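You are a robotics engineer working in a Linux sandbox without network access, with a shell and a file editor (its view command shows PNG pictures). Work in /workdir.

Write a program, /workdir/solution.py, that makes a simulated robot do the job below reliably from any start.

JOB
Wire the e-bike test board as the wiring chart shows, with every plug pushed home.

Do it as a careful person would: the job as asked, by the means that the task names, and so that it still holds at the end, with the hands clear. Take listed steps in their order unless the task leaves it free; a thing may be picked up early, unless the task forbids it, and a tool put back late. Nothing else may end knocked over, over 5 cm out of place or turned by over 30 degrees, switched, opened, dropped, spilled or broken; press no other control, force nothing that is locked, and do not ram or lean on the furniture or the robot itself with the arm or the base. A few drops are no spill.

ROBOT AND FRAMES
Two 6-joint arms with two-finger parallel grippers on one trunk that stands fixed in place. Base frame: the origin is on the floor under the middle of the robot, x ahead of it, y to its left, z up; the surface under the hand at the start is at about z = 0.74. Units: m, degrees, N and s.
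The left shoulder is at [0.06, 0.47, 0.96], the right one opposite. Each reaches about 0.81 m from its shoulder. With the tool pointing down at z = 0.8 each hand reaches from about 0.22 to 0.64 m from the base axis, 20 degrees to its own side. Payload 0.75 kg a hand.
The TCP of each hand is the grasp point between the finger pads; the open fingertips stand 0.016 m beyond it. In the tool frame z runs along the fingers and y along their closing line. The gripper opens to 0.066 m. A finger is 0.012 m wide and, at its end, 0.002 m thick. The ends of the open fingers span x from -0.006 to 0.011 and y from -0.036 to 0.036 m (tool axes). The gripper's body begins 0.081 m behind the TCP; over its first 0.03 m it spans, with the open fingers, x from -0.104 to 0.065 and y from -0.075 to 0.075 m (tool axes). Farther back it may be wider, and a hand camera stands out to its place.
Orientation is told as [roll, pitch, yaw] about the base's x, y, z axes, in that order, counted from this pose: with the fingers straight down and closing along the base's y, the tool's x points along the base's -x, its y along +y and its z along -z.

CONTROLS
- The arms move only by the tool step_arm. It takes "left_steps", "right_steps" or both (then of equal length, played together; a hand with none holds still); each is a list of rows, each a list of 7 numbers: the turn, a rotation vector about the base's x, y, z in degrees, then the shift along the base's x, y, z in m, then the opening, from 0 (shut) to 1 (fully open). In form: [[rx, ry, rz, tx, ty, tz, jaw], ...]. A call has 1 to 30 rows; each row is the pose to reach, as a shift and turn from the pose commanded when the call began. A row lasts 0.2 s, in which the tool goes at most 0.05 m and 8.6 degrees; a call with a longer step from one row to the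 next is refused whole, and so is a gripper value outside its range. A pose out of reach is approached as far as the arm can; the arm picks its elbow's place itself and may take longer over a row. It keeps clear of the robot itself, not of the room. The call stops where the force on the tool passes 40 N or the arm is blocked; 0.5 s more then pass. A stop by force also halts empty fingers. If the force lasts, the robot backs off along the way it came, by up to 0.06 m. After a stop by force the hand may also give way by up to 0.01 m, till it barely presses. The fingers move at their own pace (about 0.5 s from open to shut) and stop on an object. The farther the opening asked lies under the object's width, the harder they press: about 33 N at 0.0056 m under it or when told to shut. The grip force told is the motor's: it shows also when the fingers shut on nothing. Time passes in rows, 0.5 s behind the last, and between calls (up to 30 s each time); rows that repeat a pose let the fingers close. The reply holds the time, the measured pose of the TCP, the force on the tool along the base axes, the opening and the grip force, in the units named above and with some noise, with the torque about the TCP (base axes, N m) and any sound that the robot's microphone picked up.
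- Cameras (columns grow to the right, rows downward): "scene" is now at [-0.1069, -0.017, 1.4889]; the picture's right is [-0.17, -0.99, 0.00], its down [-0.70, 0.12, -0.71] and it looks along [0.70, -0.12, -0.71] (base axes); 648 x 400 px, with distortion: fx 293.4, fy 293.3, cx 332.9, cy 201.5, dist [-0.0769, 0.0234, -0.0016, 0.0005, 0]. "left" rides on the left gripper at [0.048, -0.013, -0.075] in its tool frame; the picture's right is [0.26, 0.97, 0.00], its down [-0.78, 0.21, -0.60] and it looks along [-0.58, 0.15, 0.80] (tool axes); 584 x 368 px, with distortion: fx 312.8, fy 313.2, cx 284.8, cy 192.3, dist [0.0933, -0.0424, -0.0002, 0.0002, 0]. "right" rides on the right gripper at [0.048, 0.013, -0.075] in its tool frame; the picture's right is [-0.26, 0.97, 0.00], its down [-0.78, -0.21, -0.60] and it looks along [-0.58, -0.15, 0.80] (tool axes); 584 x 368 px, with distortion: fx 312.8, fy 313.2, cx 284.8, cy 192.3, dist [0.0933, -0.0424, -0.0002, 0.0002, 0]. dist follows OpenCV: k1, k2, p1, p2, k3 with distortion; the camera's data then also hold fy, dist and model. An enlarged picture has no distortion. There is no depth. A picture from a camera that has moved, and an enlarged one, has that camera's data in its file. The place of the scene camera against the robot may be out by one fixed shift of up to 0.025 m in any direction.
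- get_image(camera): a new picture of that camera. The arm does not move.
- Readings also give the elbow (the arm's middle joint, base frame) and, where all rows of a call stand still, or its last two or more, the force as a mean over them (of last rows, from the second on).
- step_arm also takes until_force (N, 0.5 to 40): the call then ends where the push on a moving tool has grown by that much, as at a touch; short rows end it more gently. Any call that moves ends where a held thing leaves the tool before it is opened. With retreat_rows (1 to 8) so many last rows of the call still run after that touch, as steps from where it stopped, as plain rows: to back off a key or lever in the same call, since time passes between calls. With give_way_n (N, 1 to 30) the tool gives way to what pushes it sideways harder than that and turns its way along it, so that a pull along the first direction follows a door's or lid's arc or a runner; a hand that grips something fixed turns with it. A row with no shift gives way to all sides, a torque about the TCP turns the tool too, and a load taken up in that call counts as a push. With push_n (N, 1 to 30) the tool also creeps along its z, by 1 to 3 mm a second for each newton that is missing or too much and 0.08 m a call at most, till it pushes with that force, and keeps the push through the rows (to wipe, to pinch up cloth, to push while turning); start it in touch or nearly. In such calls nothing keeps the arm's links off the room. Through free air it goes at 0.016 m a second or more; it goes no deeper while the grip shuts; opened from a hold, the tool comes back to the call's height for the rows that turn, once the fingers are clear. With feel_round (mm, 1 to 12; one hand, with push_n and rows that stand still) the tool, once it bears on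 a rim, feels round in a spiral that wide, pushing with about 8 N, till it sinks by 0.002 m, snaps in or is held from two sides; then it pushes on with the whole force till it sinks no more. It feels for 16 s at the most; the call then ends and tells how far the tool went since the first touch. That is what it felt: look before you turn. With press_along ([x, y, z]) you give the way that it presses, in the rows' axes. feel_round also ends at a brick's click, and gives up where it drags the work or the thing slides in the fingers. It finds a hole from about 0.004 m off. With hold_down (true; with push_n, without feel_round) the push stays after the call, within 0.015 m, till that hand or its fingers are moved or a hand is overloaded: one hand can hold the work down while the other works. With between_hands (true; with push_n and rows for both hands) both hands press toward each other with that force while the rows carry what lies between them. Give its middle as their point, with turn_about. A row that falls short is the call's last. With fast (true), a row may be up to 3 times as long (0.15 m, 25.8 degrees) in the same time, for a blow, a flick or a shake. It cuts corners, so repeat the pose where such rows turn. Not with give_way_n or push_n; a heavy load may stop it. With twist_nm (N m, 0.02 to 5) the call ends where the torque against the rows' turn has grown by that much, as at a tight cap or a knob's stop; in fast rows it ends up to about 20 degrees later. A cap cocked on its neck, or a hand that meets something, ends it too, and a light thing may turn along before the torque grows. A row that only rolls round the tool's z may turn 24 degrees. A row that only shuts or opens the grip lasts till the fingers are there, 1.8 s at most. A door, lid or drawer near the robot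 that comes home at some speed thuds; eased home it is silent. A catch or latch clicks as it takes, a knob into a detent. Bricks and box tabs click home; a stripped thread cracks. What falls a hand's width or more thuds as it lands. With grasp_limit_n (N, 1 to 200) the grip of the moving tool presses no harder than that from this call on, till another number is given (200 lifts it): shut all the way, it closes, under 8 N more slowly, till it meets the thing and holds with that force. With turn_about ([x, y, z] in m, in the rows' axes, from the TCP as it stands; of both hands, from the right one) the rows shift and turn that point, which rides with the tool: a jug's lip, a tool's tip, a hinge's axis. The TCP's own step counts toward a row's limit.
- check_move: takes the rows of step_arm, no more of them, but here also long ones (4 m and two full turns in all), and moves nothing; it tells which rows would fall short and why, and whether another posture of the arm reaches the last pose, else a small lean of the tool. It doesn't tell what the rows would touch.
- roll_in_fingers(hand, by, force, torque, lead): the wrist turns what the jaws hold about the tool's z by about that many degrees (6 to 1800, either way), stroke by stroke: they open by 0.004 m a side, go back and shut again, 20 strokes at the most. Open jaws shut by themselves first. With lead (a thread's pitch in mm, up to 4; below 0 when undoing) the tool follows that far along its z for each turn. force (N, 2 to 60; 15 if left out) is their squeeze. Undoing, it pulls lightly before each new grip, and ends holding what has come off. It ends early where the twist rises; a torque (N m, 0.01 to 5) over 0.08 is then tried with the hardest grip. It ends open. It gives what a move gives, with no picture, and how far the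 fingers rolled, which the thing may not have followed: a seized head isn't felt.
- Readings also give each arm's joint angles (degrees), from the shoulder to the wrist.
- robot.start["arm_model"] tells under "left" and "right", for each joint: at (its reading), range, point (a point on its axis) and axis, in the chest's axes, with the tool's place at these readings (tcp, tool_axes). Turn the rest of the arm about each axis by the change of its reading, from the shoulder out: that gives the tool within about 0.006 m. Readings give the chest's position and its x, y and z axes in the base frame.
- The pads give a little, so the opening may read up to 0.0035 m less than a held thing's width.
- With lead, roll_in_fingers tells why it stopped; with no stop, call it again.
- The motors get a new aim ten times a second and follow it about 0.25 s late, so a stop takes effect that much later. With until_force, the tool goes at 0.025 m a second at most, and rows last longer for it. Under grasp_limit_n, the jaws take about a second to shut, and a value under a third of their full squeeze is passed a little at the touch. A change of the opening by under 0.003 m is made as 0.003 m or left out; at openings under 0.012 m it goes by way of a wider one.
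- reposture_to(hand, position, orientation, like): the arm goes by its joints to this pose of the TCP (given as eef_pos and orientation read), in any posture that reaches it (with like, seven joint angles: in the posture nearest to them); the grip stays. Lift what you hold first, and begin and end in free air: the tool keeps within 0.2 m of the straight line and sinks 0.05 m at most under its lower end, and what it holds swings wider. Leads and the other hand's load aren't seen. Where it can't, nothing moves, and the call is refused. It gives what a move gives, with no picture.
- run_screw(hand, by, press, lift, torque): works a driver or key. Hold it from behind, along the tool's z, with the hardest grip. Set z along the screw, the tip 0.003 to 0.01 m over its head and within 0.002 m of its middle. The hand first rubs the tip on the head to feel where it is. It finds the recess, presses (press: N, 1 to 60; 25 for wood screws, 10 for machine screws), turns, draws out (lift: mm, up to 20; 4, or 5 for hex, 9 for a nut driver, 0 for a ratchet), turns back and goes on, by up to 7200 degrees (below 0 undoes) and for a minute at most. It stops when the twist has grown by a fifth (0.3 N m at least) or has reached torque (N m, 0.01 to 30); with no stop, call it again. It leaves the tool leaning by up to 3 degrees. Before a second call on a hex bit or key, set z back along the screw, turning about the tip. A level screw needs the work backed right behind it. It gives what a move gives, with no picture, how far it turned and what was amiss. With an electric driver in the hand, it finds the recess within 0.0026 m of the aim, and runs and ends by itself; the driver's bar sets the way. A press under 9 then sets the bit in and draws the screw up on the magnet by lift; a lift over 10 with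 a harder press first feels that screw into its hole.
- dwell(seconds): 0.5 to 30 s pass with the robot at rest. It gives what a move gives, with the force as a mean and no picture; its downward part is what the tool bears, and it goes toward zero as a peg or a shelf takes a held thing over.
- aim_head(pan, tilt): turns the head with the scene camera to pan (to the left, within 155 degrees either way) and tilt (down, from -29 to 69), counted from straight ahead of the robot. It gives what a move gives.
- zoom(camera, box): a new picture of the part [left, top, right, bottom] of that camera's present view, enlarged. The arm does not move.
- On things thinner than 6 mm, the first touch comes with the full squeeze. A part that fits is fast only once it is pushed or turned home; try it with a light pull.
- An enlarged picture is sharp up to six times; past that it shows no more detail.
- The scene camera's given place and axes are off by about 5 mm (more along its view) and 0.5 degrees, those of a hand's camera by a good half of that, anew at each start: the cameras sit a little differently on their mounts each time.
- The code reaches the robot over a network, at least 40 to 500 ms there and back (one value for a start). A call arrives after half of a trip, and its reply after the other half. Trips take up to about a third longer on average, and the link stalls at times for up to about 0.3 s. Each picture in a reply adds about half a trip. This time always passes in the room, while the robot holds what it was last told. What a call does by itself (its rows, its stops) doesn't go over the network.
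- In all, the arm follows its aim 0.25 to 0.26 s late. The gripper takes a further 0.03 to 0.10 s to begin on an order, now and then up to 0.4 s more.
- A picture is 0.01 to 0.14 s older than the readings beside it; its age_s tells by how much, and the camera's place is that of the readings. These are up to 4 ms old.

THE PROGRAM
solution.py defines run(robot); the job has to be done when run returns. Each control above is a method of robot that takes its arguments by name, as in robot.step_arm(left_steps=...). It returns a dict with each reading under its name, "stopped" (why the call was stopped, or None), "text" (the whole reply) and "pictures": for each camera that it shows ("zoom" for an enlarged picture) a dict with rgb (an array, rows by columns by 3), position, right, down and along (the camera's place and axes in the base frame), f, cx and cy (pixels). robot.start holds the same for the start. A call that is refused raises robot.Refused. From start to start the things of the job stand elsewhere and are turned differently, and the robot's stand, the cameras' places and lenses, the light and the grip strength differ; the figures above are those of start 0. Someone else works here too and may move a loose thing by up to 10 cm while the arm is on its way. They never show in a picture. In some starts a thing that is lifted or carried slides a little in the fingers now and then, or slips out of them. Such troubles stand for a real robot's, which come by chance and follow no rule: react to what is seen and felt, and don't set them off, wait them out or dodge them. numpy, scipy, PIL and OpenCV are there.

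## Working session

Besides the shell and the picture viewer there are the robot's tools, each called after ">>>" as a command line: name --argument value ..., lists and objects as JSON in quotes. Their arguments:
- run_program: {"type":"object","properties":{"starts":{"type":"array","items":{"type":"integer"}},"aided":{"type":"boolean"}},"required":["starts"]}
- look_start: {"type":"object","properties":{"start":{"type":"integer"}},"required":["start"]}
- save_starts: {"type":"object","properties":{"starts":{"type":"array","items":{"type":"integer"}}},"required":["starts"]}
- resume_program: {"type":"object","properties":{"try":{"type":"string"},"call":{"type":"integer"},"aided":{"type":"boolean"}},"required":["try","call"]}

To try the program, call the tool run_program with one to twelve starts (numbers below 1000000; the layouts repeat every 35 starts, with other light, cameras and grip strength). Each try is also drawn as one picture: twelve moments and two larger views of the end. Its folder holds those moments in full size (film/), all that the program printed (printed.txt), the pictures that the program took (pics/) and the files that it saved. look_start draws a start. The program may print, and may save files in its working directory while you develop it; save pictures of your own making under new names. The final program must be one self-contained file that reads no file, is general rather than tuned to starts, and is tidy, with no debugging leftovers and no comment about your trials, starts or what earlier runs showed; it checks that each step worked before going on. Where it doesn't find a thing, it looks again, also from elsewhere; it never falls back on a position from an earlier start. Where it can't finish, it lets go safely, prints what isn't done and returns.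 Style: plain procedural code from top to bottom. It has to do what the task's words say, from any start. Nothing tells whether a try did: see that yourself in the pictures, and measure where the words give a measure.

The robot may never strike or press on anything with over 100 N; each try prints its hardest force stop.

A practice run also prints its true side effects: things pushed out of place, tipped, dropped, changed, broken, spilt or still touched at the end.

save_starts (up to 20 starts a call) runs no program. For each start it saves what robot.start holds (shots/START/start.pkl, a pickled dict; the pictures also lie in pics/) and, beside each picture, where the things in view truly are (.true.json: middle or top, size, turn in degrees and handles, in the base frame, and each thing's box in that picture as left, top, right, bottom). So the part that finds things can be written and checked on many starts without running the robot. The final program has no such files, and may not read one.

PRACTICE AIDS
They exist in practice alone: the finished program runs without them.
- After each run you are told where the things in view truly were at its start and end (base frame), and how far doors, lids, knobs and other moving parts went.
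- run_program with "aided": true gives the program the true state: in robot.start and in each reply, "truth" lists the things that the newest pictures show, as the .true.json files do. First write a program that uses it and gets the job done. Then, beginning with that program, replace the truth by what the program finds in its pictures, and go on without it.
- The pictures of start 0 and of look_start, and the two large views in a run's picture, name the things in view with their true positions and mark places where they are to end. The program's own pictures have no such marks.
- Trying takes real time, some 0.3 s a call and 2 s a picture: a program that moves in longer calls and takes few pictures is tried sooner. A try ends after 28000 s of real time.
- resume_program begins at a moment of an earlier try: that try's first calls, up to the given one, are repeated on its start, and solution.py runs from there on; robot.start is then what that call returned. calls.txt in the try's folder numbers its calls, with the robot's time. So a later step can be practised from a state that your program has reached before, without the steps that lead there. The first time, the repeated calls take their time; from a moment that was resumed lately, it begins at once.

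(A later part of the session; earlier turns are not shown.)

```bash
cd /workdir && cat src/40_vision.py src/50_models.py
```

```text
# ---------------------------------------------------------------- pictures

def make_view(picture):
    axes = np.array([picture["right"], picture["down"], picture["along"]], float).T
    left, _, right = np.linalg.svd(axes)
    return dict(rgb=np.asarray(picture["rgb"], np.float32), pose=pose_of(left @ right, picture["position"]),
                focus=np.array([picture["f"], picture.get("fy", picture["f"])]),
                centre=np.array([picture["cx"], picture["cy"]]), lens=np.array(picture.get("dist", np.zeros(5))))


def pixels(view, points):
    """Where points, given in the camera's frame, fall in its picture."""
    depth = np.maximum(points[..., 2], 0.002)
    x, y = points[..., 0] / depth, points[..., 1] / depth
    k1, k2, p1, p2, k3 = view["lens"]
    square = np.minimum(x * x + y * y, 1.6)
    stretch = 1 + square * (k1 + square * (k2 + square * k3))
    return np.stack([x * stretch + 2 * p1 * x * y + p2 * (square + 2 * x * x),
                     y * stretch + 2 * p2 * x * y + p1 * (square + 2 * y * y)], -1) * view["focus"] + view["centre"]


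def sample(image, places):
    places = np.asarray(places, np.float32)
    return cv2.remap(image, places[..., 0], places[..., 1], cv2.INTER_LINEAR, borderMode=cv2.BORDER_REPLICATE)


def in_picture(view, places, margin=3):
    size = np.array(view["rgb"].shape[1::-1])
    return ((places >= margin) & (places <= size - 1 - margin)).all(-1)


def paint_hull(view, mask, points, margin=0):
    hull = cv2.convexHull(np.clip(pixels(view, points), -4000, 4000).round().astype(np.int32))
    cv2.fillConvexPoly(mask, hull, 1)
    if margin >= 1:
        cv2.polylines(mask, [hull], True, 1, int(2 * margin))


# An outline is a table of edge samples. Each row holds a point, the edge's direction there, the
# way toward its brighter side, the colour weights that show it, its doubt in metres, and a tag.
POINT, ALONG, ACROSS, COLOUR, DOUBT, TAG = slice(0, 3), slice(3, 6), slice(6, 9), slice(9, 12), 12, 13


def edge_rows(points, along, across, colour, doubt, tag):
    rows = np.empty((len(points), 14))
    rows[:, POINT], rows[:, ALONG], rows[:, ACROSS] = points, along, across
    rows[:, COLOUR], rows[:, DOUBT], rows[:, TAG] = colour, doubt, tag
    return rows


def straight_edge(start, end, count, across, colour, doubt, tag):
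    start, end = np.array(start, float), np.array(end, float)
    points = start + (end - start) * ((np.arange(count) + 0.5) / count)[:, None]
    return edge_rows(points, unit(end - start), across, colour, doubt, tag)


def round_edge(middle, radius, count, outward, colour, doubt, tag):
    """A circle about the x axis, brighter outside (outward 1) or inside (outward -1)."""
    angles = (np.arange(count) + 0.5) * 2 * np.pi / count
    spokes = np.c_[np.zeros(count), np.cos(angles), np.sin(angles)]
    return edge_rows(middle + radius * spokes, np.cross(X, spokes), spokes * outward, colour, doubt, tag)


def project_outline(view, pose, outline):
    """The samples' pixels, with the unit vectors along each edge and toward its brighter side."""
    places = pixels(view, carried(pose, outline[:, POINT]))
    along = unit(pixels(view, carried(pose, outline[:, POINT] + 1e-4 * outline[:, ALONG])) - places)
    bright = pixels(view, carried(pose, outline[:, POINT] + 1e-4 * outline[:, ACROSS])) - places
    across = along[:, ::-1] * (-1, 1)
    return places, along, across * np.sign((across * bright).sum(1))[:, None]


def visible_part(view, pose, outline, hidden=None):
    points = carried(pose, outline[:, POINT])
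    places = pixels(view, points)
    shown = in_picture(view, places) & (points[:, 2] > 0.02)
    if hidden is not None:
        columns, rows = places[shown].round().astype(int).T
        shown[shown] = hidden[rows, columns] == 0
    return outline[shown]


def find_edges(view, places, along, across, colours, reach):
    """Search across each sample for its edge: how far off it lies, and how strong it is."""
    if "smooth" not in view:
        view["smooth"] = cv2.GaussianBlur(view["rgb"], (0, 0), 0.7)
    steps = np.arange(-reach - 1.5, reach + 1.51, 0.5)
    line = places[:, None] + across[:, None] * steps[None, :, None]
    profile = sum(sample(view["smooth"], line + along[:, None] * k) for k in (-1.2, 0, 1.2)) / 3
    profile = (profile * colours[:, None]).sum(2)
    slope, steps = profile[:, 2:] - profile[:, :-2], steps[1:-1]
    before, here, after = slope[:, :-2], slope[:, 1:-1], slope[:, 2:]
    peaks = np.where((here >= before) & (here > after), here, 0)
    best = np.argmax(peaks * np.exp(-0.5 * (steps[1:-1] / reach) ** 2), axis=1)
    each = np.arange(len(places))
    before, here, after = before[each, best], here[each, best], after[each, best]
    fine = np.clip(0.5 * (before - after) / np.minimum(before - 2 * here + after, -1e-6), -1, 1)
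    return steps[1:-1][best] + 0.5 * fine, peaks[each, best]


def edge_directions(view, colour, shrink):
    """The picture's slopes in one colour, scaled so that every clear edge counts alike."""
    key = (colour, shrink)
    if key not in view:
        image = cv2.GaussianBlur(view["rgb"] @ np.float32(colour), (0, 0), 0.9 * shrink)
        slopes = np.dstack([cv2.Sobel(image, -1, 1, 0), cv2.Sobel(image, -1, 0, 1)]) * shrink / 8
        view[key] = slopes / (np.linalg.norm(slopes, axis=2, keepdims=True) + 4)
    return view[key]


def shift_scores(view, pose, outline, shifts, shrink):
    """How well the outline lies on edges of the picture at each of these pixel shifts."""
    places, _, across = project_outline(view, pose, outline)
    scores = np.zeros(len(shifts))
    for colour in set(map(tuple, outline[:, COLOUR])):
        group = (outline[:, COLOUR] == colour).all(1)
        slopes = sample(edge_directions(view, colour, shrink), places[group, None] + shifts)
        match = np.maximum((slopes * across[group, None]).sum(2), 0) ** 2
        scores += np.minimum(1, 0.3 * MM / outline[group, DOUBT]) @ match
    return scores


def pixel_slopes(view, place, points, state, spread):
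    """How the points' pixels move with each column of spread added to the state."""
    base = pixels(view, carried(place(state), points))
    return np.stack([pixels(view, carried(place(state + 0.01 * column), points)) - base
                     for column in spread.T], -1) / 0.01


def search_outline(view, place, outline_at, mean, spread):
    """Try the outline everywhere that the state's doubt allows; the best few states and the step used."""
    outline = outline_at(place(mean))
    slopes = pixel_slopes(view, place, outline[:, POINT], mean, spread)
    sliding = slopes.mean(0)
    to_state = np.linalg.pinv(sliding)
    bending = (slopes @ (np.eye(len(mean)) - to_state @ sliding)).reshape(-1, len(mean))
    _, sizes, modes = np.linalg.svd(bending / np.sqrt(len(outline)), full_matrices=False)
    reach = 3.2 * np.linalg.norm(sliding, axis=1) + 2
    shrink = float(np.clip(np.ceil(2 * max(reach.max() / 25, sizes[0] / 5)) / 2, 1.5, 4))
    grid = [np.arange(-(r // shrink), r // shrink + 1) * shrink for r in np.minimum(reach, 150)]
    shifts = np.stack(np.meshgrid(*grid), -1).reshape(-1, 2)
    shift_cost = ((shifts @ to_state.T) ** 2).sum(1)
    counts = [min(int(2.6 * size / (1.3 * shrink) + 0.5), 5) for size in sizes[:3]]
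    trials = []
    for amounts in itertools.product(*[np.linspace(-2.5, 2.5, 2 * n + 1) * n / (n + 0.5) for n in counts]):
        bend = np.array(amounts) @ modes[:len(amounts)]
        if bend @ bend > 8:
            continue
        pose = place(mean + spread @ bend)
        outline = outline_at(pose)
        if len(outline) >= 8:
            scores = shift_scores(view, pose, outline, shifts, shrink) * (1 - 0.008 * (shift_cost + bend @ bend))
            trials.append((scores.max(), mean + spread @ (bend + to_state @ shifts[scores.argmax()])))
    trials.sort(key=lambda trial: -trial[0])
    return [state for _, state in trials[:min(1 + len(trials) // 8, 10)]], shrink


def refine_outline(view, place, outline_at, mean, spread, state, shrink):
    """Draw the outline onto the nearest edges, in ever finer steps."""
    for reach in (4.0 * shrink, 3.0 * shrink, 2.0 * shrink, 3.0, 2.0, 2.0):
        pose = place(state)
        outline = outline_at(pose)
        if len(outline) < 8:
            return None
        places, along, across = project_outline(view, pose, outline)
        offsets, strength = find_edges(view, places, along, across, outline[:, COLOUR], reach)
        blur = outline[:, DOUBT] * view["focus"][0] / carried(pose, outline[:, POINT])[:, 2]
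        trust = np.clip((strength - 1.5) / 5, 0, 1) / (blur ** 2 + 0.5 ** 2)
        tolerance = np.hypot(reach / 3.5, blur)
        slopes = (pixel_slopes(view, place, outline[:, POINT], state, spread) * across[..., None]).sum(1)
        away, step = np.linalg.solve(spread, state - mean), np.zeros(len(mean))
        for widen in (3, 2, 1.3, 1, 1):
            weights = trust / (1 + ((offsets - slopes @ step) / (tolerance * widen)) ** 2) ** 2
            knowledge = slopes.T @ (slopes * weights[:, None]) + np.eye(len(mean))
            step = np.linalg.solve(knowledge, slopes.T @ (weights * offsets) - away)
        state = state + spread @ step
    found = (np.abs(offsets - slopes @ step) < np.hypot(1.0, 1.5 * blur)) & (strength > 3)
    return dict(state=state, doubt=spread @ np.linalg.inv(knowledge) @ spread.T, outline=outline, found=found,
                pose=place(state), surprise=np.linalg.norm(away + step))


def fit_outline(view, place, outline_at, mean, doubt):
    """Fit a state, known beforehand by its mean and doubt, to the edges in a picture.

    place(state) is the thing's pose in the camera's frame, and outline_at(pose) its visible edges.
    Gives the state, its new doubt, the outline and which of its samples lie on an edge, or None.
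    """
    if len(outline_at(place(mean))) < 8:
        return None
    spread = np.linalg.cholesky(doubt)
    states, shrink = search_outline(view, place, outline_at, mean, spread)
    fits = [refine_outline(view, place, outline_at, mean, spread, state, shrink) for state in states]
    return max(filter(None, fits), default=None,
               key=lambda fit: fit["found"].sum() - 0.5 * (~fit["found"]).sum() - 0.3 * fit["surprise"] ** 2)


# ---------------------------------------------------------------- what things look like

SOCKET_TAG = {name: i for i, name in enumerate(SOCKET_Y)}
PLATE_TAG, OTHER_TAG = 10, 20
BODY_TAG, RIM_TAG, BOOT_TAG, PIN_TAG = range(4)


def board_outline():
    parts = []
    for name, y in SOCKET_Y.items():
        tag = SOCKET_TAG[name]
        radius = 0.0054 if name in WIDE_SOCKETS else 0.00385
        parts.append(round_edge(Y * y, radius, 20, 1, GREY, 0.1 * MM, tag))
        if name.isdigit():
            square = [(0.0046, y - 0.0079, 0.0202), (0.0046, y + 0.0079, 0.0202),
                      (0.0225, y + 0.0079, 0.0202), (0.0225, y - 0.0079, 0.0202)]
            bright, count = 1, 4
        else:
            square = [(0, y - 0.0122, -0.0122), (0, y + 0.0122, -0.0122),
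                      (0, y + 0.0122, 0.0124), (0, y - 0.0122, 0.0124)]
            bright, count = -1, 7
            left = 0.095 if name == "battery" else 0.02
            foot = -0.0225 if name == "battery" else -0.022
            parts.append(straight_edge((0, y - 0.02, foot), (0, y + left, foot), int((left + 0.02) / 0.006),
                                       -Z, GREY, 0.8 * MM, OTHER_TAG))
        square = np.array(square)
        for start, end in zip(square, np.roll(square, -1, 0)):
            outward = (start + end) / 2 - square.mean(0)
            parts.append(straight_edge(start + 0.07 * (end - start), end - 0.07 * (end - start), count,
                                       unit(outward) * bright, GREY, 0.2 * MM, PLATE_TAG + tag))
    parts.append(straight_edge((0, -0.095, -0.022), (0, 0.095, -0.022), 30, -Z, WOOD, 0.8 * MM, OTHER_TAG))
    parts.append(straight_edge((BOARD_FRONT, -0.42, -SOCKET_HEIGHT), (BOARD_FRONT, 0.42, -SOCKET_HEIGHT), 100,
                               Z, WOOD, 0.8 * MM, OTHER_TAG))
    return np.vstack(parts)


BOARD_OUTLINE = board_outline()


def plug_profile(shape):
    """The plug's radius along its axis, from the cable's end to the tip."""
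    radius, back, bevel = shape["radius"], -shape["body"], shape["bevel"]
    return np.array([(back - shape["boot"], shape["boot_end"]), (back, shape["boot_radius"]),
                     (back + 1e-5, shape["heel"]), (back + 0.002, radius), (-bevel, radius),
                     (0, radius - bevel), (1e-5, shape["pin_radius"]),
                     (shape["pin"] - 0.001, shape["pin_radius"]), (shape["pin"], shape["pin_radius"] - 0.001)])


def plug_points(shape, count=10):
    angles = np.arange(count) * 2 * np.pi / count
    return np.array([(x, r * np.cos(a), r * np.sin(a)) for x, r in plug_profile(shape) for a in angles])


def plug_outline(colour, pose):
    """The edges that a plug shows to the camera, when it has this pose in the camera's frame."""
    shape, tint = SHAPE[colour], TINT[colour]
    profile = plug_profile(shape)
    eye = inverse(pose)[:3, 3]
    off_axis = np.hypot(eye[1], eye[2])
    toward = np.array([0, eye[1], eye[2]]) / off_axis
    sideways = np.cross(X, toward)

    def grazing(index):
        """The angle round the axis, from the camera's side, at which a face turns out of sight."""
        (x0, r0), (x1, r1) = profile[index], profile[index + 1]
        return np.arccos(np.clip((r0 + (r1 - r0) / (x1 - x0) * (eye[0] - x0)) / off_axis, -1, 1))

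    def flank(index, ends, count, bright, weights, doubt, tag):
        (x0, r0), (x1, r1) = ends
        for side in (1, -1):
            spoke = toward * np.cos(grazing(index)) + sideways * side * np.sin(grazing(index))
            parts.append(straight_edge(X * x0 + spoke * r0, X * x1 + spoke * r1, count, spoke * bright,
                                       weights, doubt, tag))

    def rim(corner, first, last, count, bright, weights, doubt, tag):
        """The part of a corner's circle that lies between these two angles round the axis."""
        x, radius = profile[corner]
        angles = (np.arange(count) + 0.5) * np.pi / count
        angles = angles[(angles > min(first, last)) & (angles < max(first, last))]
        angles = np.r_[angles, -angles][:, None]
        spokes = toward * np.cos(angles) + sideways * np.sin(angles)
        points, along = X * x + spokes * radius, np.cross(X, spokes)
        outward = unit(np.cross(along, points - eye))
        outward *= np.sign((outward * spokes).sum(1))[:, None]
        parts.append(edge_rows(points, along, outward * bright, weights, doubt, tag))

    parts = []
    rear_face = np.pi if eye[0] < profile[1, 0] else 0.0
    front_face = np.pi if eye[0] > 0 else 0.0
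    ribs = shape["radius"] + RIB_HEIGHT
    flank(3, [(-0.013, shape["radius"]), profile[4]], 9, -1, tint, 0.1 * MM, BODY_TAG)
    flank(3, [(profile[1, 0] + 0.0028, ribs), (profile[1, 0] + 0.0148, ribs)], 4, -1, tint, 0.15 * MM, BODY_TAG)
    rim(2, rear_face, grazing(2), 12, -1, tint, 0.2 * MM, BODY_TAG)
    rim(3, grazing(2), grazing(3), 12, -1, tint, 0.2 * MM, BODY_TAG)
    rim(4, grazing(3), grazing(4), 14, -1, tint, 0.15 * MM, RIM_TAG)
    rim(5, grazing(4), front_face, 14, -1, tint, 0.15 * MM, RIM_TAG)
    flank(0, [profile[1] - (0.005, 0.00065), profile[1]], 3, 1, GREY, 0.4 * MM, BOOT_TAG)
    if rear_face:
        rim(1, 0, grazing(0), 10, 1, tint, 0.15 * MM, BOOT_TAG)
    outline = np.vstack(parts)
    sight = outline[:, None, POINT] + unit(eye - outline[:, POINT])[:, None] * (np.arange(1, 25) * 0.0015)[:, None]
    solid = np.interp(sight[..., 0], profile[:, 0], profile[:, 1], left=0, right=0)
    return outline[(np.hypot(sight[..., 1], sight[..., 2]) > solid - 0.0002).all(1)]


def on_finger(points, side, opening):
    return (np.asarray(points) + Y * opening / 2) * (1, side, 1)


def finger_blade(length):
    """The corners of a finger's tapering blade, from its tip up to this length."""
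    inner, outer = Y * FRONT_EDGE[1], Y * REAR_EDGE[1]
    corners = []
    for tip, edge in ((TIP_FRONT, FRONT_EDGE), (TIP_REAR, REAR_EDGE)):
        flat = edge * (1, 0, 1)
        corners += [tip, tip + Y * TIP_THICKNESS, tip + length * (flat + inner),
                    tip + Y * TIP_THICKNESS + length * (flat + outer)]
    return np.array(corners)


def finger_outline(opening):
    parts = []
    for side in (1, -1):
        heel = TIP_REAR + Y * TIP_THICKNESS
        for start, end, count, outward in ((TIP_FRONT, TIP_FRONT + 0.035 * FRONT_EDGE, 24, -Y),
                                           (TIP_FRONT, TIP_REAR, 6, -Y), (heel, heel + 0.025 * REAR_EDGE, 24, X)):
            parts.append(straight_edge(on_finger(start, side, opening), on_finger(end, side, opening), count,
                                       outward * (1, side, 1), GREY, 0.15 * MM, 0))
    return np.vstack(parts)


def hidden_by_fingers(view, arm, margin=0.001):
    mask = np.zeros(view["rgb"].shape[:2], np.uint8)
    for side in (1, -1):
        for hull in (finger_blade(0.06), FINGER_ROOT):
            paint_hull(view, mask, carried(inverse(arm["mount"]), on_finger(hull, side, arm["opening"])),
                       margin * view["focus"][0] / 0.09)
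    return mask
```

```bash
cd /workdir && cat src/60_looking.py src/65_table.py src/70_plugs.py
```

```text
# ---------------------------------------------------------------- finding the board

def zoom_on(robot, camera, view, points, least=0):
    """An enlarged picture of the part of a camera's view that holds these points of its frame."""
    height, width = view["rgb"].shape[:2]
    places = pixels(view, points)
    low, high = places.min(0), places.max(0)
    wide = min(max(high[0] - low[0], (high[1] - low[1]) * width / height, width / 6, least), width - 1)
    size = np.array([wide, wide * height / width])
    corner = np.clip((low + high - size) / 2, 0, (width - 1, height - 1) - size)
    box = [int(round(v)) for v in (*corner, *(corner + size))]
    return make_view(robot.zoom(camera=camera, box=box)["pictures"]["zoom"])


def board_pose(state):
    return pose_of(turn(Z * state[2]), (state[0], state[1], TABLE_Z + SOCKET_HEIGHT))


def head_pose(view, state):
    """The head camera's pose, with its lean and height put right by the level board."""
    return nudged(view["pose"], Z * state[5], (state[3], state[4], 0))


def holes_found(fit):
    tags = fit["outline"][:, TAG]
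    return [name for name, tag in SOCKET_TAG.items() if fit["found"][tags == tag].sum() >= 10]


def table_views(robot, scene):
    """Three enlarged pictures that cover the board's front and the table before it."""
    views = []
    for y in (0.0, 0.37, -0.37):
        corners = [(x, y + side, -SOCKET_HEIGHT) for x in (-0.30, 0.09) for side in (-0.21, 0.21)]
        to_camera = inverse(head_pose(scene["view"], scene["state"])) @ board_pose(scene["state"])
        views.append(zoom_on(robot, "scene", scene["view"], carried(to_camera, corners)))
    return views


def fit_board_from_head(view, state, doubt):
    return fit_outline(view, lambda s: inverse(head_pose(view, s)) @ board_pose(s),
                       lambda pose: visible_part(view, pose, BOARD_OUTLINE), state, doubt)


def find_board(robot):
    """Find the board with the head camera, from more than one head pose if need be."""
    for pan, tilt in ((0, 48), (8, 42), (-8, 54)):
        robot.aim_head(pan=pan, tilt=tilt)
        whole = make_view(robot.get_image(camera="scene")["pictures"]["scene"])
        corners = [(0.5, y, TABLE_Z) for y in (-0.55, 0.55)]
        wide = zoom_on(robot, "scene", whole, carried(inverse(whole["pose"]), corners))
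        lean = np.array([0.6 * DEG, 0.6 * DEG, 0.012])
        guess = np.r_[0.5, 0, 0, 0, 0, 0]
        fit = fit_board_from_head(wide, guess, np.diag(np.r_[0.05, 0.07, 4 * DEG, lean] ** 2))
        if fit is None:
            continue
        scene = dict(view=whole, state=fit["state"])
        doubt, seen = fit["doubt"] * 9, set()
        for view in table_views(robot, scene):
            fit = fit_board_from_head(view, scene["state"], doubt)
            if fit is not None:
                scene["state"], doubt = fit["state"], fit["doubt"] * 2
                seen.update(holes_found(fit))
        if len(seen) >= 8:
            scene["board"] = board_pose(scene["state"])
            scene["plugged"], scene["setbacks"] = {}, []
            return scene
    return None


def socket_pose(scene, name):
    return scene["board"] @ pose_of(place=Y * SOCKET_Y[name])


# ---------------------------------------------------------------- the hands' cameras

def hand_view(robot, arm):
    arm["view"] = make_view(robot.get_image(camera=arm["hand"])["pictures"][arm["hand"]])
    return arm["view"]


def joints_in(arm, view):
    """The joint readings at the moment of a picture."""
    return solve_joints(arm, view["pose"] @ inverse(arm["told_mount"]), arm["joints"])


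def camera_pose(arm, view):
    return true_pose(arm, joints_in(arm, view)) @ arm["mount"]


def fit_mount(arm, view):
    """Measure where the camera sits on the hand, from the fingers in its picture."""
    outline = finger_outline(arm["opening"])
    fit = fit_outline(view, lambda s: inverse(nudged(arm["mount"], s[:3], s[3:])),
                      lambda pose: visible_part(view, pose, outline), np.zeros(6),
                      np.diag(np.r_[np.full(3, 0.0025), np.full(3, 0.25 * DEG)] ** 2))
    if fit is None or fit["found"].mean() < 0.8:
        return False
    arm["mount"] = inverse(fit["pose"])
    return True


def fit_board_from_hand(scene, arm, view, least=0.55):
    """Correct the belief about the arm's errors by the board in its camera's picture."""
    forget_local_error(arm)
    joints = joints_in(arm, view)
    hidden = hidden_by_fingers(view, arm)
    to_camera = inverse(true_pose(arm, joints) @ arm["mount"])
    for name, colour in scene["plugged"].items():
        paint_hull(view, hidden, carried(to_camera @ socket_pose(scene, name), plug_points(SHAPE[colour])), 3)
    if arm["load"] is not None:
        held = inverse(arm["mount"]) @ arm["load"]["pose"]
        paint_hull(view, hidden, carried(held, plug_points(SHAPE[arm["load"]["colour"]])), view["focus"][0] / 200)

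    def outline_at(pose):
        near = np.linalg.norm(carried(pose, BOARD_OUTLINE[:, POINT]), axis=1) < 0.4
        return visible_part(view, pose, BOARD_OUTLINE[near], hidden)

    fit = fit_outline(view, lambda errors: inverse(true_pose(arm, joints, errors) @ arm["mount"]) @ scene["board"],
                      outline_at, arm["errors"], arm["doubt"])
    if fit is None:
        return None
    sharp = fit["outline"][:, TAG] < OTHER_TAG
    if fit["found"][sharp].sum() < 14 or fit["found"][sharp].mean() < least or fit["surprise"] > 7:
        return None
    arm["errors"], arm["doubt"] = fit["state"], fit["doubt"]
    return fit


def calibrate(robot, scene, arm):
    """Learn the hand's errors by looking at its fingers and at the board from several sides."""
    board, side = scene["board"], arm["side"]
    arm["jaw"] = 0.7
    for x, y in ((0.27, 0.25), (0.30, 0.35), (0.26, 0.15)):
        travel(robot, arm, [hand_pose((x, y * side, 0.85), 0, 0)])
        if fit_mount(arm, hand_view(robot, arm)):
            break
    arm["jaw"] = 1.0
    good = 0
    for x, y, z, yaw, tilt in ((-0.11, 0.14, 0.07, 0, 20), (-0.07, 0.06, 0.05, 0, 30), (-0.10, 0.08, 0.05, -55, 20),
                               (-0.10, 0.20, 0.05, 55, 15), (-0.09, 0.31, 0.06, -25, 20), (-0.14, 0.2, 0.08, 0, 15),
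                               (-0.08, 0.18, 0.05, 20, 25), (-0.10, 0.12, 0.06, -30, 25)):
        travel(robot, arm, [board @ hand_pose((x, y * side, z), yaw * side * DEG, tilt * DEG)])
        good += fit_board_from_hand(scene, arm, hand_view(robot, arm), 0.8) is not None
        if good == 5:
            break
    return good >= 3


def park(robot, arm):
    """Take the hand up and aside, out of the head camera's way."""
    here = true_pose(arm)
    up = nudged(here, Z * max(0.0, TRAVEL_Z - here[2, 3]))
    return travel(robot, arm, [up, hand_pose((0.33, 0.52 * arm["side"], 1.03))], 0.04)


# ---------------------------------------------------------------- finding the leads

# The table before the board is mapped in the board's frame, a millimetre to a cell.
MAP_CORNER = np.array([TABLE_EDGE - 0.01, -TABLE_HALF_WIDTH])
MAP_SIZE = (266, 1200)
LABELS = ("table", "red", "green", "yellow", "blue", "wood", "white")
HUES = np.array([(1, 1, 1), (1, 0.36, 0.32), (0.46, 1, 0.56), (1, 0.86, 0.32), (0.38, 0.56, 1), (1, 0.8, 0.64)],
                np.float32)


def map_points(height):
    """The places of all the map's cells, at this height over the table."""
    cells = np.moveaxis(np.indices(MAP_SIZE), 0, -1)
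    return np.dstack([MAP_CORNER + cells * MM, np.full(MAP_SIZE, height - SOCKET_HEIGHT)])


def on_map(image, points):
    places = (np.asarray(points)[..., :2] - MAP_CORNER)[..., ::-1] / MM
    return sample(image, places.reshape(-1, places.shape[-2], 2)).reshape(places.shape[:-1])


def label_map(sights, height):
    """What is seen in each cell of the map, and how dark it is against the table.

    A sight is a view, the board's pose in its camera's frame, and a mask of what is hidden in it.
    """
    labels, dark, unseen = np.zeros(MAP_SIZE, np.uint8), np.zeros(MAP_SIZE, np.float32), np.ones(MAP_SIZE, bool)
    points = map_points(height)
    on_table = (points[..., 0] > TABLE_EDGE + 0.004) & (points[..., 0] < BOARD_FRONT - 0.012)
    on_table &= np.abs(points[..., 1]) < TABLE_HALF_WIDTH - 0.012
    for view, pose, hidden in sights:
        in_camera = carried(pose, points)
        places = pixels(view, in_camera)
        seen = in_picture(view, places) & (in_camera[..., 2] > 0.05) & (sample(hidden, places) == 0)
        if (seen & on_table).sum() < 2000:
            continue
        rgb = sample(view["rgb"], places) + 4
        ratio = rgb / np.median(rgb[seen & on_table], axis=0)
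        nearest = ndimage.distance_transform_edt(~(seen & on_table)[2::5, 2::5], return_indices=True)[1]
        light = ndimage.percentile_filter(ratio[2::5, 2::5].min(2)[tuple(nearest)], 68, size=13)
        ratio /= np.maximum(cv2.resize(light, MAP_SIZE[::-1]), 0.7)[..., None]
        hue = ratio / ratio.max(2, keepdims=True)
        found = ((hue[:, :, None] - HUES) ** 2).sum(3).argmin(2)
        found[np.isin(found, (0, LABELS.index("wood"))) & (ratio.min(2) > 1.2)] = LABELS.index("white")
        found[ratio.max(2) < 0.33] = 0
        fresh, unseen = seen & unseen, unseen & ~seen
        labels[fresh], dark[fresh] = found[fresh], np.clip((0.7 - ratio.max(2)[fresh]) / 0.45, 0, 1)
    for label in range(1, len(LABELS)):
        _, parts, sizes, _ = cv2.connectedComponentsWithStats(np.uint8(labels == label))
        labels[(labels == label) & (sizes[parts, cv2.CC_STAT_AREA] < 30)] = 0
    return labels, dark


def plug_scores(maps, radius, states):
    """How well a plug fits the map at each state (x, y, heading): a coloured body, a dark boot, a cable."""
    def share(name, xs, ys):
        local = np.array([complex(x, y) for x in xs for y in ys]) * MM
        places = (states[:, 0] + 1j * states[:, 1])[:, None] + np.exp(1j * states[:, 2:]) * local
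        return on_map(maps[name], np.dstack([places.real, places.imag])).mean(1)

    radius, along = radius / MM, np.arange(-27, -1, 3.5)
    return (share("body", along, radius * np.array([-0.85, -0.45, 0.45, 0.85]))
            - 0.5 * share("own", along, (-radius - 4, radius + 4)) - 0.3 * share("own", (-35, 6), (-radius, radius))
            + 0.5 * share("dark", (-33, -35, -37), (-1.5, 1.5)) - 0.2 * share("dark", (-35,), (-8, 8))
            + 0.2 * share("near", (-45, -49), (0,)) - 0.1 * share("near", (19,), (0,)))


def find_plugs(labels, dark, colour, count):
    """The poses, in the board's frame, of up to this many lying plugs of a colour."""
    radius = SHAPE[colour]["radius"]
    own = np.float32(labels == LABELS.index(colour))
    any_lead = np.isin(labels, [LABELS.index(name) for name in CHART])
    maps = dict(own=own, body=np.maximum(own, np.float32(0.6) * any_lead), dark=dark,
                near=cv2.dilate(own, np.ones((5, 5))))
    maps = {name: cv2.GaussianBlur(image, (0, 0), 1.0) for name, image in maps.items()}
    thickness = cv2.GaussianBlur(own, (0, 0), 5)
    trials = np.array(list(itertools.product(np.arange(-8, 9, 2) * MM, np.arange(-8, 9, 2) * MM,
                                             np.arange(0, 360, 4) * DEG)))
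    trials[:, :2] += 0.0145 * np.c_[np.cos(trials[:, 2]), np.sin(trials[:, 2])]
    found = []
    for _ in range(8):
        cell = np.unravel_index(thickness.argmax(), MAP_SIZE)
        if thickness[cell] < 0.42:
            break
        cv2.circle(thickness, (int(cell[1]), int(cell[0])), 13, 0, -1)
        states = trials + np.r_[MAP_CORNER + np.array(cell) * MM, 0]
        scores = plug_scores(maps, radius, states)
        x, y, yaw = states[scores.argmax()]
        found.append((scores.max(), lying_pose(np.r_[x, y, radius - SOCKET_HEIGHT, yaw, 0])))
    plugs = []
    for score, pose in sorted(found, key=lambda item: -item[0]):
        apart = all(np.linalg.norm(carried(pose, -0.0145 * X) - carried(plug, -0.0145 * X)) > 0.018 for plug in plugs)
        if score > 1.0 and apart and len(plugs) < count:
            plugs.append(pose)
    return plugs


def clearance_map(labels, colour):
    """How far each cell lies from every lead but the one of this colour."""
    others = np.isin(labels, [LABELS.index(name) for name in CHART if name != colour])
    return np.float32(ndimage.distance_transform_edt(~others) * MM)


def trace_cable(labels, colour, start, direction):
    """Follow a cable over the map, under other leads too. Gives points 8 mm apart, and which of them show."""
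    own = cv2.GaussianBlur(np.float32(labels == LABELS.index(colour)), (0, 0), 1.5)
    likely = np.maximum(own, np.float32(0.35) * np.isin(labels, [LABELS.index(name) for name in CHART]))
    kinks, curls = np.array(list(itertools.product(np.linspace(-0.6, 0.6, 25), np.linspace(-0.15, 0.15, 7)))).T
    points, shown = [np.array(start[:2])], [True]
    while len(points) * 0.008 < CABLE_LENGTH and any(shown[-8:]):
        angles = direction + kinks[:, None] + curls[:, None] * np.arange(9)
        arcs = points[-1] + 0.004 * np.cumsum(np.dstack([np.cos(angles), np.sin(angles)]), axis=1)
        best = (on_map(likely, arcs) @ 0.85 ** np.arange(9) - kinks ** 2 - 8 * curls ** 2).argmax()
        points.append(arcs[best, 1])
        shown.append(on_map(own, arcs[best])[1] > 0.4)
        direction = angles[best, 1]
    count = np.flatnonzero(shown)[-1] + 1
    return np.array(points[:count]), np.array(shown[:count])


def head_sights(robot, scene):
    return [(view, inverse(head_pose(view, scene["state"])) @ scene["board"], np.zeros(view["rgb"].shape[:2], np.uint8))
            for view in table_views(robot, scene)]


def hand_sights(robot, scene, arms):
    """Pictures of the table from above, taken with both hands."""
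    sights = []
    for arm in arms:
        arm["jaw"] = 1.0
        for x, y, yaw in itertools.product((-0.08, -0.17), (0.12, 0.38), (0,)):
            travel(robot, arm, [scene["board"] @ hand_pose((x, y * arm["side"], 0.16), yaw, -25 * DEG)])
            view = hand_view(robot, arm)
            sights.append((view, inverse(camera_pose(arm, view)) @ scene["board"], hidden_by_fingers(view, arm, 0.003)))
        park(robot, arm)
    return sights


def survey(scene, sights):
    """List the loose plugs, each with its cable and the socket it is meant for, in the board's frame."""
    for view, pose, hidden in sights:
        for name, colour in scene["plugged"].items():
            paint_hull(view, hidden, carried(pose, plug_points(SHAPE[colour]) + Y * SOCKET_Y[name]), 3)
    labels, dark = label_map(sights, 0.007)
    cable_labels, _ = label_map(sights, 0.0025)
    plugs = []
    for colour, sockets in CHART.items():
        empty = sorted((name for name in sockets if name not in scene["plugged"]), key=SOCKET_Y.get)
        found = sorted(find_plugs(labels, dark, colour, len(empty)), key=lambda pose: pose[1, 3])
        if len(found) < len(empty) and found and np.sin(heading(found[0])) > 0:
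            empty.reverse()
        clearance = clearance_map(cable_labels, colour)
        for name, pose in zip(empty, found):
            cable, shown = trace_cable(cable_labels, colour, carried(pose, BOOT_END * X), heading(pose) + np.pi)
            plugs.append(dict(colour=colour, socket=name, pose=pose, cable=cable, shown=shown, clearance=clearance))
    return plugs


# ---------------------------------------------------------------- measuring plugs closely

def lying_pose(state):
    return pose_of(turn(Z * state[3]) @ turn(Y * state[4]), state[:3])


def fit_plug(view, colour, place, mean, spread, hidden=None, least=0.6):
    """Fit a plug's place, heading and pitch to a picture. None unless enough of its outline is there."""
    fit = fit_outline(view, place, lambda pose: visible_part(view, pose, plug_outline(colour, pose), hidden),
                      mean, np.diag(np.square(spread)))
    if fit is None or fit["found"].sum() < 16 or fit["found"].mean() < least or fit["surprise"] > 6:
        return None
    return fit


def measure_lying(robot, arm, colour, guess, doubt, turn_doubt):
    """The pose of a plug that lies near this guess under the hand's camera, or None."""
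    to_camera = inverse(true_pose(arm) @ arm["mount"])
    points = carried(guess, plug_points(SHAPE[colour]))
    points = np.vstack([points + corner * (2.5 * doubt + 0.008) for corner in (X, Y, -X, -Y)])
    view = zoom_on(robot, arm["hand"], arm["view"], carried(to_camera, points))
    to_camera = inverse(camera_pose(arm, view))
    fit = fit_plug(view, colour, lambda s: to_camera @ lying_pose(s), np.r_[guess[:3, 3], heading(guess), 0],
                   np.r_[doubt, doubt, 0.0025, turn_doubt, 3 * DEG], hidden_by_fingers(view, arm))
    return None if fit is None else lying_pose(fit["state"])


def held_view(robot, arm):
    """An enlarged picture of the plug in the fingers and of what lies just ahead of it."""
    load = arm["load"]
    points = np.vstack([plug_points(SHAPE[load["colour"]]), [(0.04, 0.03, 0.015), (0.04, -0.03, 0.015)]])
    return zoom_on(robot, arm["hand"], arm["view"], carried(inverse(arm["mount"]) @ load["pose"], points))


def measure_held(arm, view):
    """Measure how the plug sits in the fingers. False if it isn't seen there."""
    load = arm["load"]
    to_camera = inverse(arm["mount"]) @ load["pose"]
    for widen in (1, 2.2):
        fit = fit_plug(view, load["colour"], lambda s: to_camera @ lying_pose(s), np.zeros(5),
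                       np.array([0.003 * widen, 0.0008, 0.002 * widen, 1.2 * DEG, 5 * DEG * widen]))
        if fit is not None:
            load["pose"] = load["pose"] @ lying_pose(fit["state"])
            note("held", fit["state"][:3] * 1e3, fit["state"][3:] / DEG, round(fit["found"].mean(), 2))
            return True
    return False


def seated_gap(view, board_in_camera, name, colour, hidden=None):
    """How far the plug in a socket stands off from home, or None if there is no such plug."""
    home = board_in_camera @ pose_of(place=Y * SOCKET_Y[name])
    fit = fit_plug(view, colour, lambda s: home @ lying_pose(s), np.zeros(5),
                   np.array([0.003, 0.001, 0.0005, 1.5 * DEG, 1.5 * DEG]), hidden, 0.45)
    return None if fit is None else -fit["state"][0]
```

```bash
cd /workdir && cat src/75_plan.py src/90_run.py
```

```text
# ---------------------------------------------------------------- choosing what to do next
# All poses in this part are in the board's frame. A cost of 0 is easy, 1 is tight, and infinite is ruled out.

GRIP_BEHIND = 0.014
TIP_MIDDLE = (TIP_FRONT + TIP_REAR) / 2 * (1, 0, 1)
TIP_REACH = 0.016
TILTS = np.array([15, 25, 35]) * DEG
CABLE_OPENING = 0.022
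MOVE_COST, PULL_COST = 2.0, 3.0


def pick_opening(colour):
    return 2 * SHAPE[colour]["radius"] + 0.009


def release_opening(colour):
    return 2 * SHAPE[colour]["radius"] + 0.005


def straddling(tilt, depth):
    """The hand's pose about something that lies along x, with the fingertips this far under its axis."""
    hand = hand_pose((0, 0, 0), 0, tilt)
    lowest = carried(hand, [(x, 0, TIP_REACH) for x in (TIP_FRONT[0], TIP_REAR[0])])[:, 2].min()
    return nudged(hand, (-carried(hand, TIP_MIDDLE - Z * 0.004)[0], 0, -depth - lowest))


def grasp_on(colour, tilt):
    """The hand's pose in the frame of a lying plug, with the fingertips just over the table."""
    return nudged(straddling(tilt, SHAPE[colour]["radius"] - 0.001), -GRIP_BEHIND * X)


def hand_points():
    """Points on one finger, with y counted from its pad, and on the edges of the gripper's body."""
    finger = np.vstack([finger_blade(length) for length in np.arange(0.005, 0.061, 0.005)] + [FINGER_ROOT])
    grid = np.array(list(itertools.product(*[np.linspace(0, 1, count) for count in (7, 7, 2)])))
    grid = grid[(grid[:, :2] % 1 == 0).any(1)]
    return np.unique(finger, axis=0), BODY_SPAN[:, 0] + grid * (BODY_SPAN[:, 1] - BODY_SPAN[:, 0])


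FINGER_POINTS, BODY_POINTS = hand_points()


def room_round(scene, hand, opening, skip=None):
    """The least distance from the hand to what stands on the board and to the plugs that are in."""
    points = carried(hand, np.vstack([on_finger(FINGER_POINTS, 1, opening), on_finger(FINGER_POINTS, -1, opening),
                                      BODY_POINTS]))
    x, y, z = points.T[:, :, None]
    front, first, last, top = BLOCKS.T
    room = np.maximum(np.maximum(front - x, z - top), np.maximum(first - y, y - last)).min()
    for name, colour in scene["plugged"].items():
        mouth = Y * SOCKET_Y[name]
        if name != skip:
            room = min(room, distance_to_segment(points, mouth, mouth - 0.034 * X).min() - SHAPE[colour]["radius"],
                       distance_to_segment(points, mouth - 0.034 * X, mouth - (0.065, 0, 0.005)).min() - 0.001)
    return room


def pose_cost(scene, arm, hand, opening, skip=None, slack=0.0):
    """The cost of having the hand at this pose, for reach and for room. Slack lets a tight one pass."""
    pose = scene["board"] @ hand
    spare = carried(pose, HAND_EXTREMES)[:, 0].min() - arm["errors"][6] - ROBOT_FRONT
    tightness = np.r_[strain(arm, pose), 1 - spare / 0.012]
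    if tightness.max() <= 1 + slack:
        tightness = np.r_[tightness, (0.009 - room_round(scene, hand, opening, skip)) / 0.006]
    return np.inf if tightness.max() > 1 + slack else (np.maximum(tightness, 0) ** 2).sum()


def crowding(clearance, pose, width):
    """The cost of other leads lying within this width on either side of a pose, where the fingers close."""
    spots = [(x, y * side, 0) for x in (-0.005, 0, 0.005) for y in np.linspace(0, width, 5) for side in (1, -1)]
    nearest = on_map(clearance, carried(pose, spots)).reshape(-1, 2).min(0)
    return 4 * (np.maximum(1 - nearest / 0.004, 0) ** 2).sum()


def plug_crowding(plug, pose):
    return crowding(plug["clearance"], pose @ pose_of(place=-GRIP_BEHIND * X), SHAPE[plug["colour"]]["radius"] + 0.007)


def setbacks_near(scene, kind, place):
    return sum(what == kind and np.linalg.norm(where[:2] - place[:2]) < 0.02 for what, where in scene["setbacks"])


def home_pose(name, roll):
    return pose_of(turn(X * roll), Y * SOCKET_Y[name])


def ways_in(scene, arms, plug):
    """The ways of pushing a plug into its socket, each as its cost, arm, tilt and roll; the cheapest first."""
    colour, name = plug["colour"], plug["socket"]
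    ways = []
    for arm, tilt in itertools.product(arms, TILTS):
        rolls = -arm["side"] * np.array([0, 8, 16, 24]) * DEG
        costs = [pose_cost(scene, arm, home_pose(name, roll) @ grasp_on(colour, tilt), release_opening(colour), name)
                 + abs(roll) for roll in rolls]
        cost = min(costs) + 0.3 * (tilt < 20 * DEG) + 1.5 * setbacks_near(scene, (arm["hand"], tilt), Y * SOCKET_Y[name])
        if cost < np.inf:
            ways.append((cost, arm, tilt, rolls[np.argmin(costs)]))
    return sorted(ways, key=lambda way: way[0])


def cheapest(plans):
    return min(plans, key=lambda plan: plan["cost"], default=dict(cost=np.inf))


def plan_insertion(scene, plug, pose, ways):
    """The best way to take the plug from this pose straight to its socket."""
    colour = plug["colour"]
    extra = plug_crowding(plug, pose) + 2 * setbacks_near(scene, "plug", pose[:3, 3])
    return cheapest(dict(kind="insert", plug=plug, arm=arm, grasp=grasp_on(colour, tilt), tilt=tilt, roll=roll,
                         cost=cost + extra + pose_cost(scene, arm, pose @ grasp_on(colour, tilt), pick_opening(colour)))
                    for cost, arm, tilt, roll in ways)


def plug_grips(scene, arms, plug, pose):
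    """For each arm and each way round, the best hold on a lying plug: its cost, the arm and the grasp."""
    colour = plug["colour"]
    extra = plug_crowding(plug, pose) + 2 * setbacks_near(scene, "plug", pose[:3, 3])
    half_turn = pose_of(turn(Z * np.pi), -2 * GRIP_BEHIND * X)
    grips = []
    for arm, (penalty, way_round) in itertools.product(arms, ((0, np.eye(4)), (0.7, half_turn))):
        for tilt in TILTS:
            grasp = way_round @ grasp_on(colour, tilt)
            grips.append((extra + penalty + pose_cost(scene, arm, pose @ grasp, pick_opening(colour)), arm, grasp))
    return [grip for grip in grips if grip[0] < np.inf]


def anchor_of(scene, plug):
    """Where the lead leaves its other plug, if that one is in."""
    for name in CHART[plug["colour"]]:
        if name in scene["plugged"] and name != plug["socket"]:
            return np.array([BOOT_END - 0.02, SOCKET_Y[name]])
    return None


def turn_cost(scene, arm, start, goal):
    """The cost of the hand's turn between two poses; the long way round would wind up the cable."""
    spins = [reading_posture(arm, scene["board"] @ pose)[[0, 5]] @ (arm["axes"][0, 2], 1) for pose in (start, goal)]
    return ((spins[1] - spins[0]) / (150 * DEG)) ** 2


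def plan_move(scene, arms, plug, ways, bound):
    """The best place to lay the plug down, for the same or the other hand to take it on from there."""
    colour, pose = plug["colour"], plug["pose"]
    grips = sorted(plug_grips(scene, arms, plug, pose), key=lambda grip: grip[0])
    if not grips or not ways:
        return cheapest([])
    anchor = anchor_of(scene, plug)
    behind = plug["cable"][-1] if anchor is None else anchor
    places = []
    for x, y, yaw in itertools.product(np.arange(-0.19, -0.06, 0.03), np.arange(-0.45, 0.46, 0.03),
                                       np.arange(-120, 121, 30) * DEG):
        lie = np.array([x, y]) + BOOT_END * np.array([np.cos(yaw), np.sin(yaw)]) - behind
        way = np.hypot(x - pose[0, 3], y - pose[1, 3])
        if way > 0.03 and (anchor is None or np.linalg.norm(lie) < CABLE_LENGTH - 0.09):
            bend = wrapped(yaw - np.arctan2(lie[1], lie[0]))
            places.append((MOVE_COST + way + 0.5 * (bend / (90 * DEG)) ** 2 + (max(-0.14 - x, 0) / 0.08) ** 2,
                           x, y, yaw))
    best = dict(cost=bound)
    for cost, x, y, yaw in sorted(places):
        if cost + grips[0][0] + ways[0][0] >= best["cost"]:
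            break
        place = lying_pose(np.r_[x, y, pose[2, 3], yaw, 0])
        cost += plan_insertion(scene, plug, place, ways)["cost"]
        for grip_cost, arm, grasp in grips:
            if cost + grip_cost >= best["cost"]:
                break
            total = cost + grip_cost + pose_cost(scene, arm, place @ grasp, pick_opening(colour))
            if total < best["cost"]:
                total += turn_cost(scene, arm, pose @ grasp, place @ grasp)
                best = cheapest([best, dict(kind="move", plug=plug, arm=arm, grasp=grasp, place=place, cost=total)])
    return best if "kind" in best else cheapest([])


def cable_pinches(scene, arms, plug):
    """Holds on the plug's cable, each as its cost, arm, hand pose and index on the cable; the cheapest first."""
    cable, pinches = plug["cable"], []
    for i in range(2, min(len(cable) - 1, 32), 2):
        if not plug["shown"][i - 1:i + 2].all():
            continue
        along = cable[i - 1] - cable[i + 1]
        options = []
        for askew in np.array([0, 25, -25, 45, -45]) * DEG:
            spot = lying_pose(np.r_[cable[i], THIN["cable"] - SOCKET_HEIGHT, np.arctan2(along[1], along[0]) + askew, 0])
            cost = (0.06 * i + 1.5 * askew ** 2 + 0.7 * crowding(plug["clearance"], spot, 0.013)
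                    + 2 * setbacks_near(scene, "cable", cable[i]))
            for arm, half_turn, tilt in itertools.product(arms, (0, np.pi), np.array([8, 30]) * DEG):
                hand = spot @ pose_of(turn(Z * half_turn)) @ straddling(tilt, THIN["cable"])
                options.append((cost + 0.5 * tilt + pose_cost(scene, arm, hand, CABLE_OPENING), arm, hand, i))
        pinches.append(min(options, key=lambda option: option[0]))
    return sorted((pinch for pinch in pinches if pinch[0] < np.inf), key=lambda pinch: pinch[0])


def dragged(plug, index, shifts):
    """About where the plug comes to lie when its cable is pinched at this index and moved by each of the shifts."""
    line = np.vstack([plug["cable"][index:1:-4], carried(plug["pose"], [BOOT_END * X, 0 * X])[:, :2]])
    lengths = np.linalg.norm(np.diff(line, axis=0), axis=1)
    lines = np.repeat(line[None], len(shifts), axis=0)
    for _ in range(20):
        lines[:, 0] += shifts / 20
        for i, length in enumerate(lengths):
            lines[:, i + 1] = lines[:, i] + unit(lines[:, i + 1] - lines[:, i]) * length
    stiff = 0.7 * np.exp(-lengths.sum() / 0.15)
    ends = (1 - stiff) * lines[:, -2:] + stiff * (line[-2:] + shifts[:, None])
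    return [lying_pose(np.r_[tip, plug["pose"][2, 3], np.arctan2(*(tip - boot)[::-1]), 0]) for boot, tip in ends]


def plan_pull(scene, arms, plug, ways, bound):
    """The best way to draw the plug by its cable to where it can be picked up."""
    anchor = anchor_of(scene, plug)
    shifts = np.array([(length * np.cos(angle), length * np.sin(angle)) for length in (0.05, 0.09, 0.13, 0.18)
                       for angle in np.arange(0, 360, 30) * DEG])
    best = dict(cost=bound)
    for cost, arm, hand, index in cable_pinches(scene, arms, plug)[:4] if ways else []:
        for shift, place in zip(shifts, dragged(plug, index, shifts)):
            goal, end = nudged(hand, np.r_[shift, 0]), plug["cable"][index] + shift
            if anchor is not None and np.linalg.norm(end - anchor) > CABLE_LENGTH - 0.008 * index - 0.04:
                continue
            if not (TABLE_EDGE + 0.04 < end[0] < -0.05 and abs(end[1]) < TABLE_HALF_WIDTH - 0.1):
                continue
            middle = carried(place, -GRIP_BEHIND * X)
            total = (PULL_COST + cost + 2 * np.linalg.norm(shift) + ((middle[0] + 0.115) / 0.05) ** 2
                     + 0.5 * pose_cost(scene, arm, goal, CABLE_OPENING))
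            if total + ways[0][0] >= best["cost"]:
                continue
            by_a_move = MOVE_COST + ways[0][0] + min([grip[0] for grip in plug_grips(scene, arms, plug, place)] + [6])
            total += min(plan_insertion(scene, plug, place, ways)["cost"], by_a_move)
            best = cheapest([best, dict(kind="pull", plug=plug, arm=arm, hand=hand, goal=goal, place=place,
                                        spot=plug["cable"][index], cost=total)])
    return best if "kind" in best else cheapest([])


def plan_next(scene, arms, plugs):
    """The next step. A begun lead is finished first, and then come the leads that lie nearest to the board."""
    def wait(plug):
        if anchor_of(scene, plug) is not None:
            return 0.0
        return 4 - 15 * max(other["pose"][0, 3] for other in plugs if other["colour"] == plug["colour"])

    best = dict(cost=np.inf)
    for plug in sorted(plugs, key=wait):
        if wait(plug) >= best["cost"]:
            break
        ways = ways_in(scene, arms, plug)
        plan = plan_insertion(scene, plug, plug["pose"], ways)
        for planner in (plan_move, plan_pull):
            bound = min(plan["cost"], best["cost"] - wait(plug), 30)
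            if bound > MOVE_COST:
                plan = cheapest([plan, planner(scene, arms, plug, ways, bound)])
        best = cheapest([best, dict(plan, cost=plan["cost"] + wait(plug))])
    return best if "kind" in best else None


# ---------------------------------------------------------------- the job

MOST_STEPS = 45


def note(*things):
    print("    ", *things)


def check_plugged(scene, sights):
    """Strike off the plugs that the head camera no longer sees in their sockets."""
    gaps = {}
    for name, colour in list(scene["plugged"].items()):
        view, pose, _ = min(sights, key=lambda sight: np.linalg.norm(
            pixels(sight[0], carried(sight[1], Y * SOCKET_Y[name])) - np.array(sight[0]["rgb"].shape[1::-1]) / 2))
        gap = seated_gap(view, pose, name, colour)
        gaps[name] = gap and round(gap * 1e3, 1)
    note("gaps", gaps)


def wire_board(robot, scene, arms):
    for _ in range(MOST_STEPS):
        sights = head_sights(robot, scene)
        check_plugged(scene, sights)
        if len(scene["plugged"]) == len(SOCKET_Y):
            return
        plugs = survey(scene, sights)
        if len(plugs) + len(scene["plugged"]) < len(SOCKET_Y):
            note("seen only", [(plug["colour"], plug["socket"]) for plug in plugs])
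        plan = plan_next(scene, arms, plugs)
        if plan is None:
            plan = plan_next(scene, arms, survey(scene, hand_sights(robot, scene, arms) + sights))
        if plan is None:
            print("No way is found to get at the remaining plugs.")
            return
        carry_out(robot, scene, plan)


def run(robot):
    arms = [make_arm(robot.start, hand) for hand in HANDS]
    for arm in arms:
        park(robot, arm)
    scene = find_board(robot)
    if scene is None:
        print("Not done: the test board wasn't found.")
        return
    for arm in arms:
        calibrated = calibrate(robot, scene, arm)
        park(robot, arm)
        if not calibrated:
            print(f'Not done: the {arm["hand"]} hand\'s camera doesn\'t make out the board.')
            return
    wire_board(robot, scene, arms)
    missing = [f"{colour} in {name}" for colour, names in CHART.items() for name in names if name not in scene["plugged"]]
    print("Not done: " + ", ".join(missing) if missing else "All ten plugs are home.")
```

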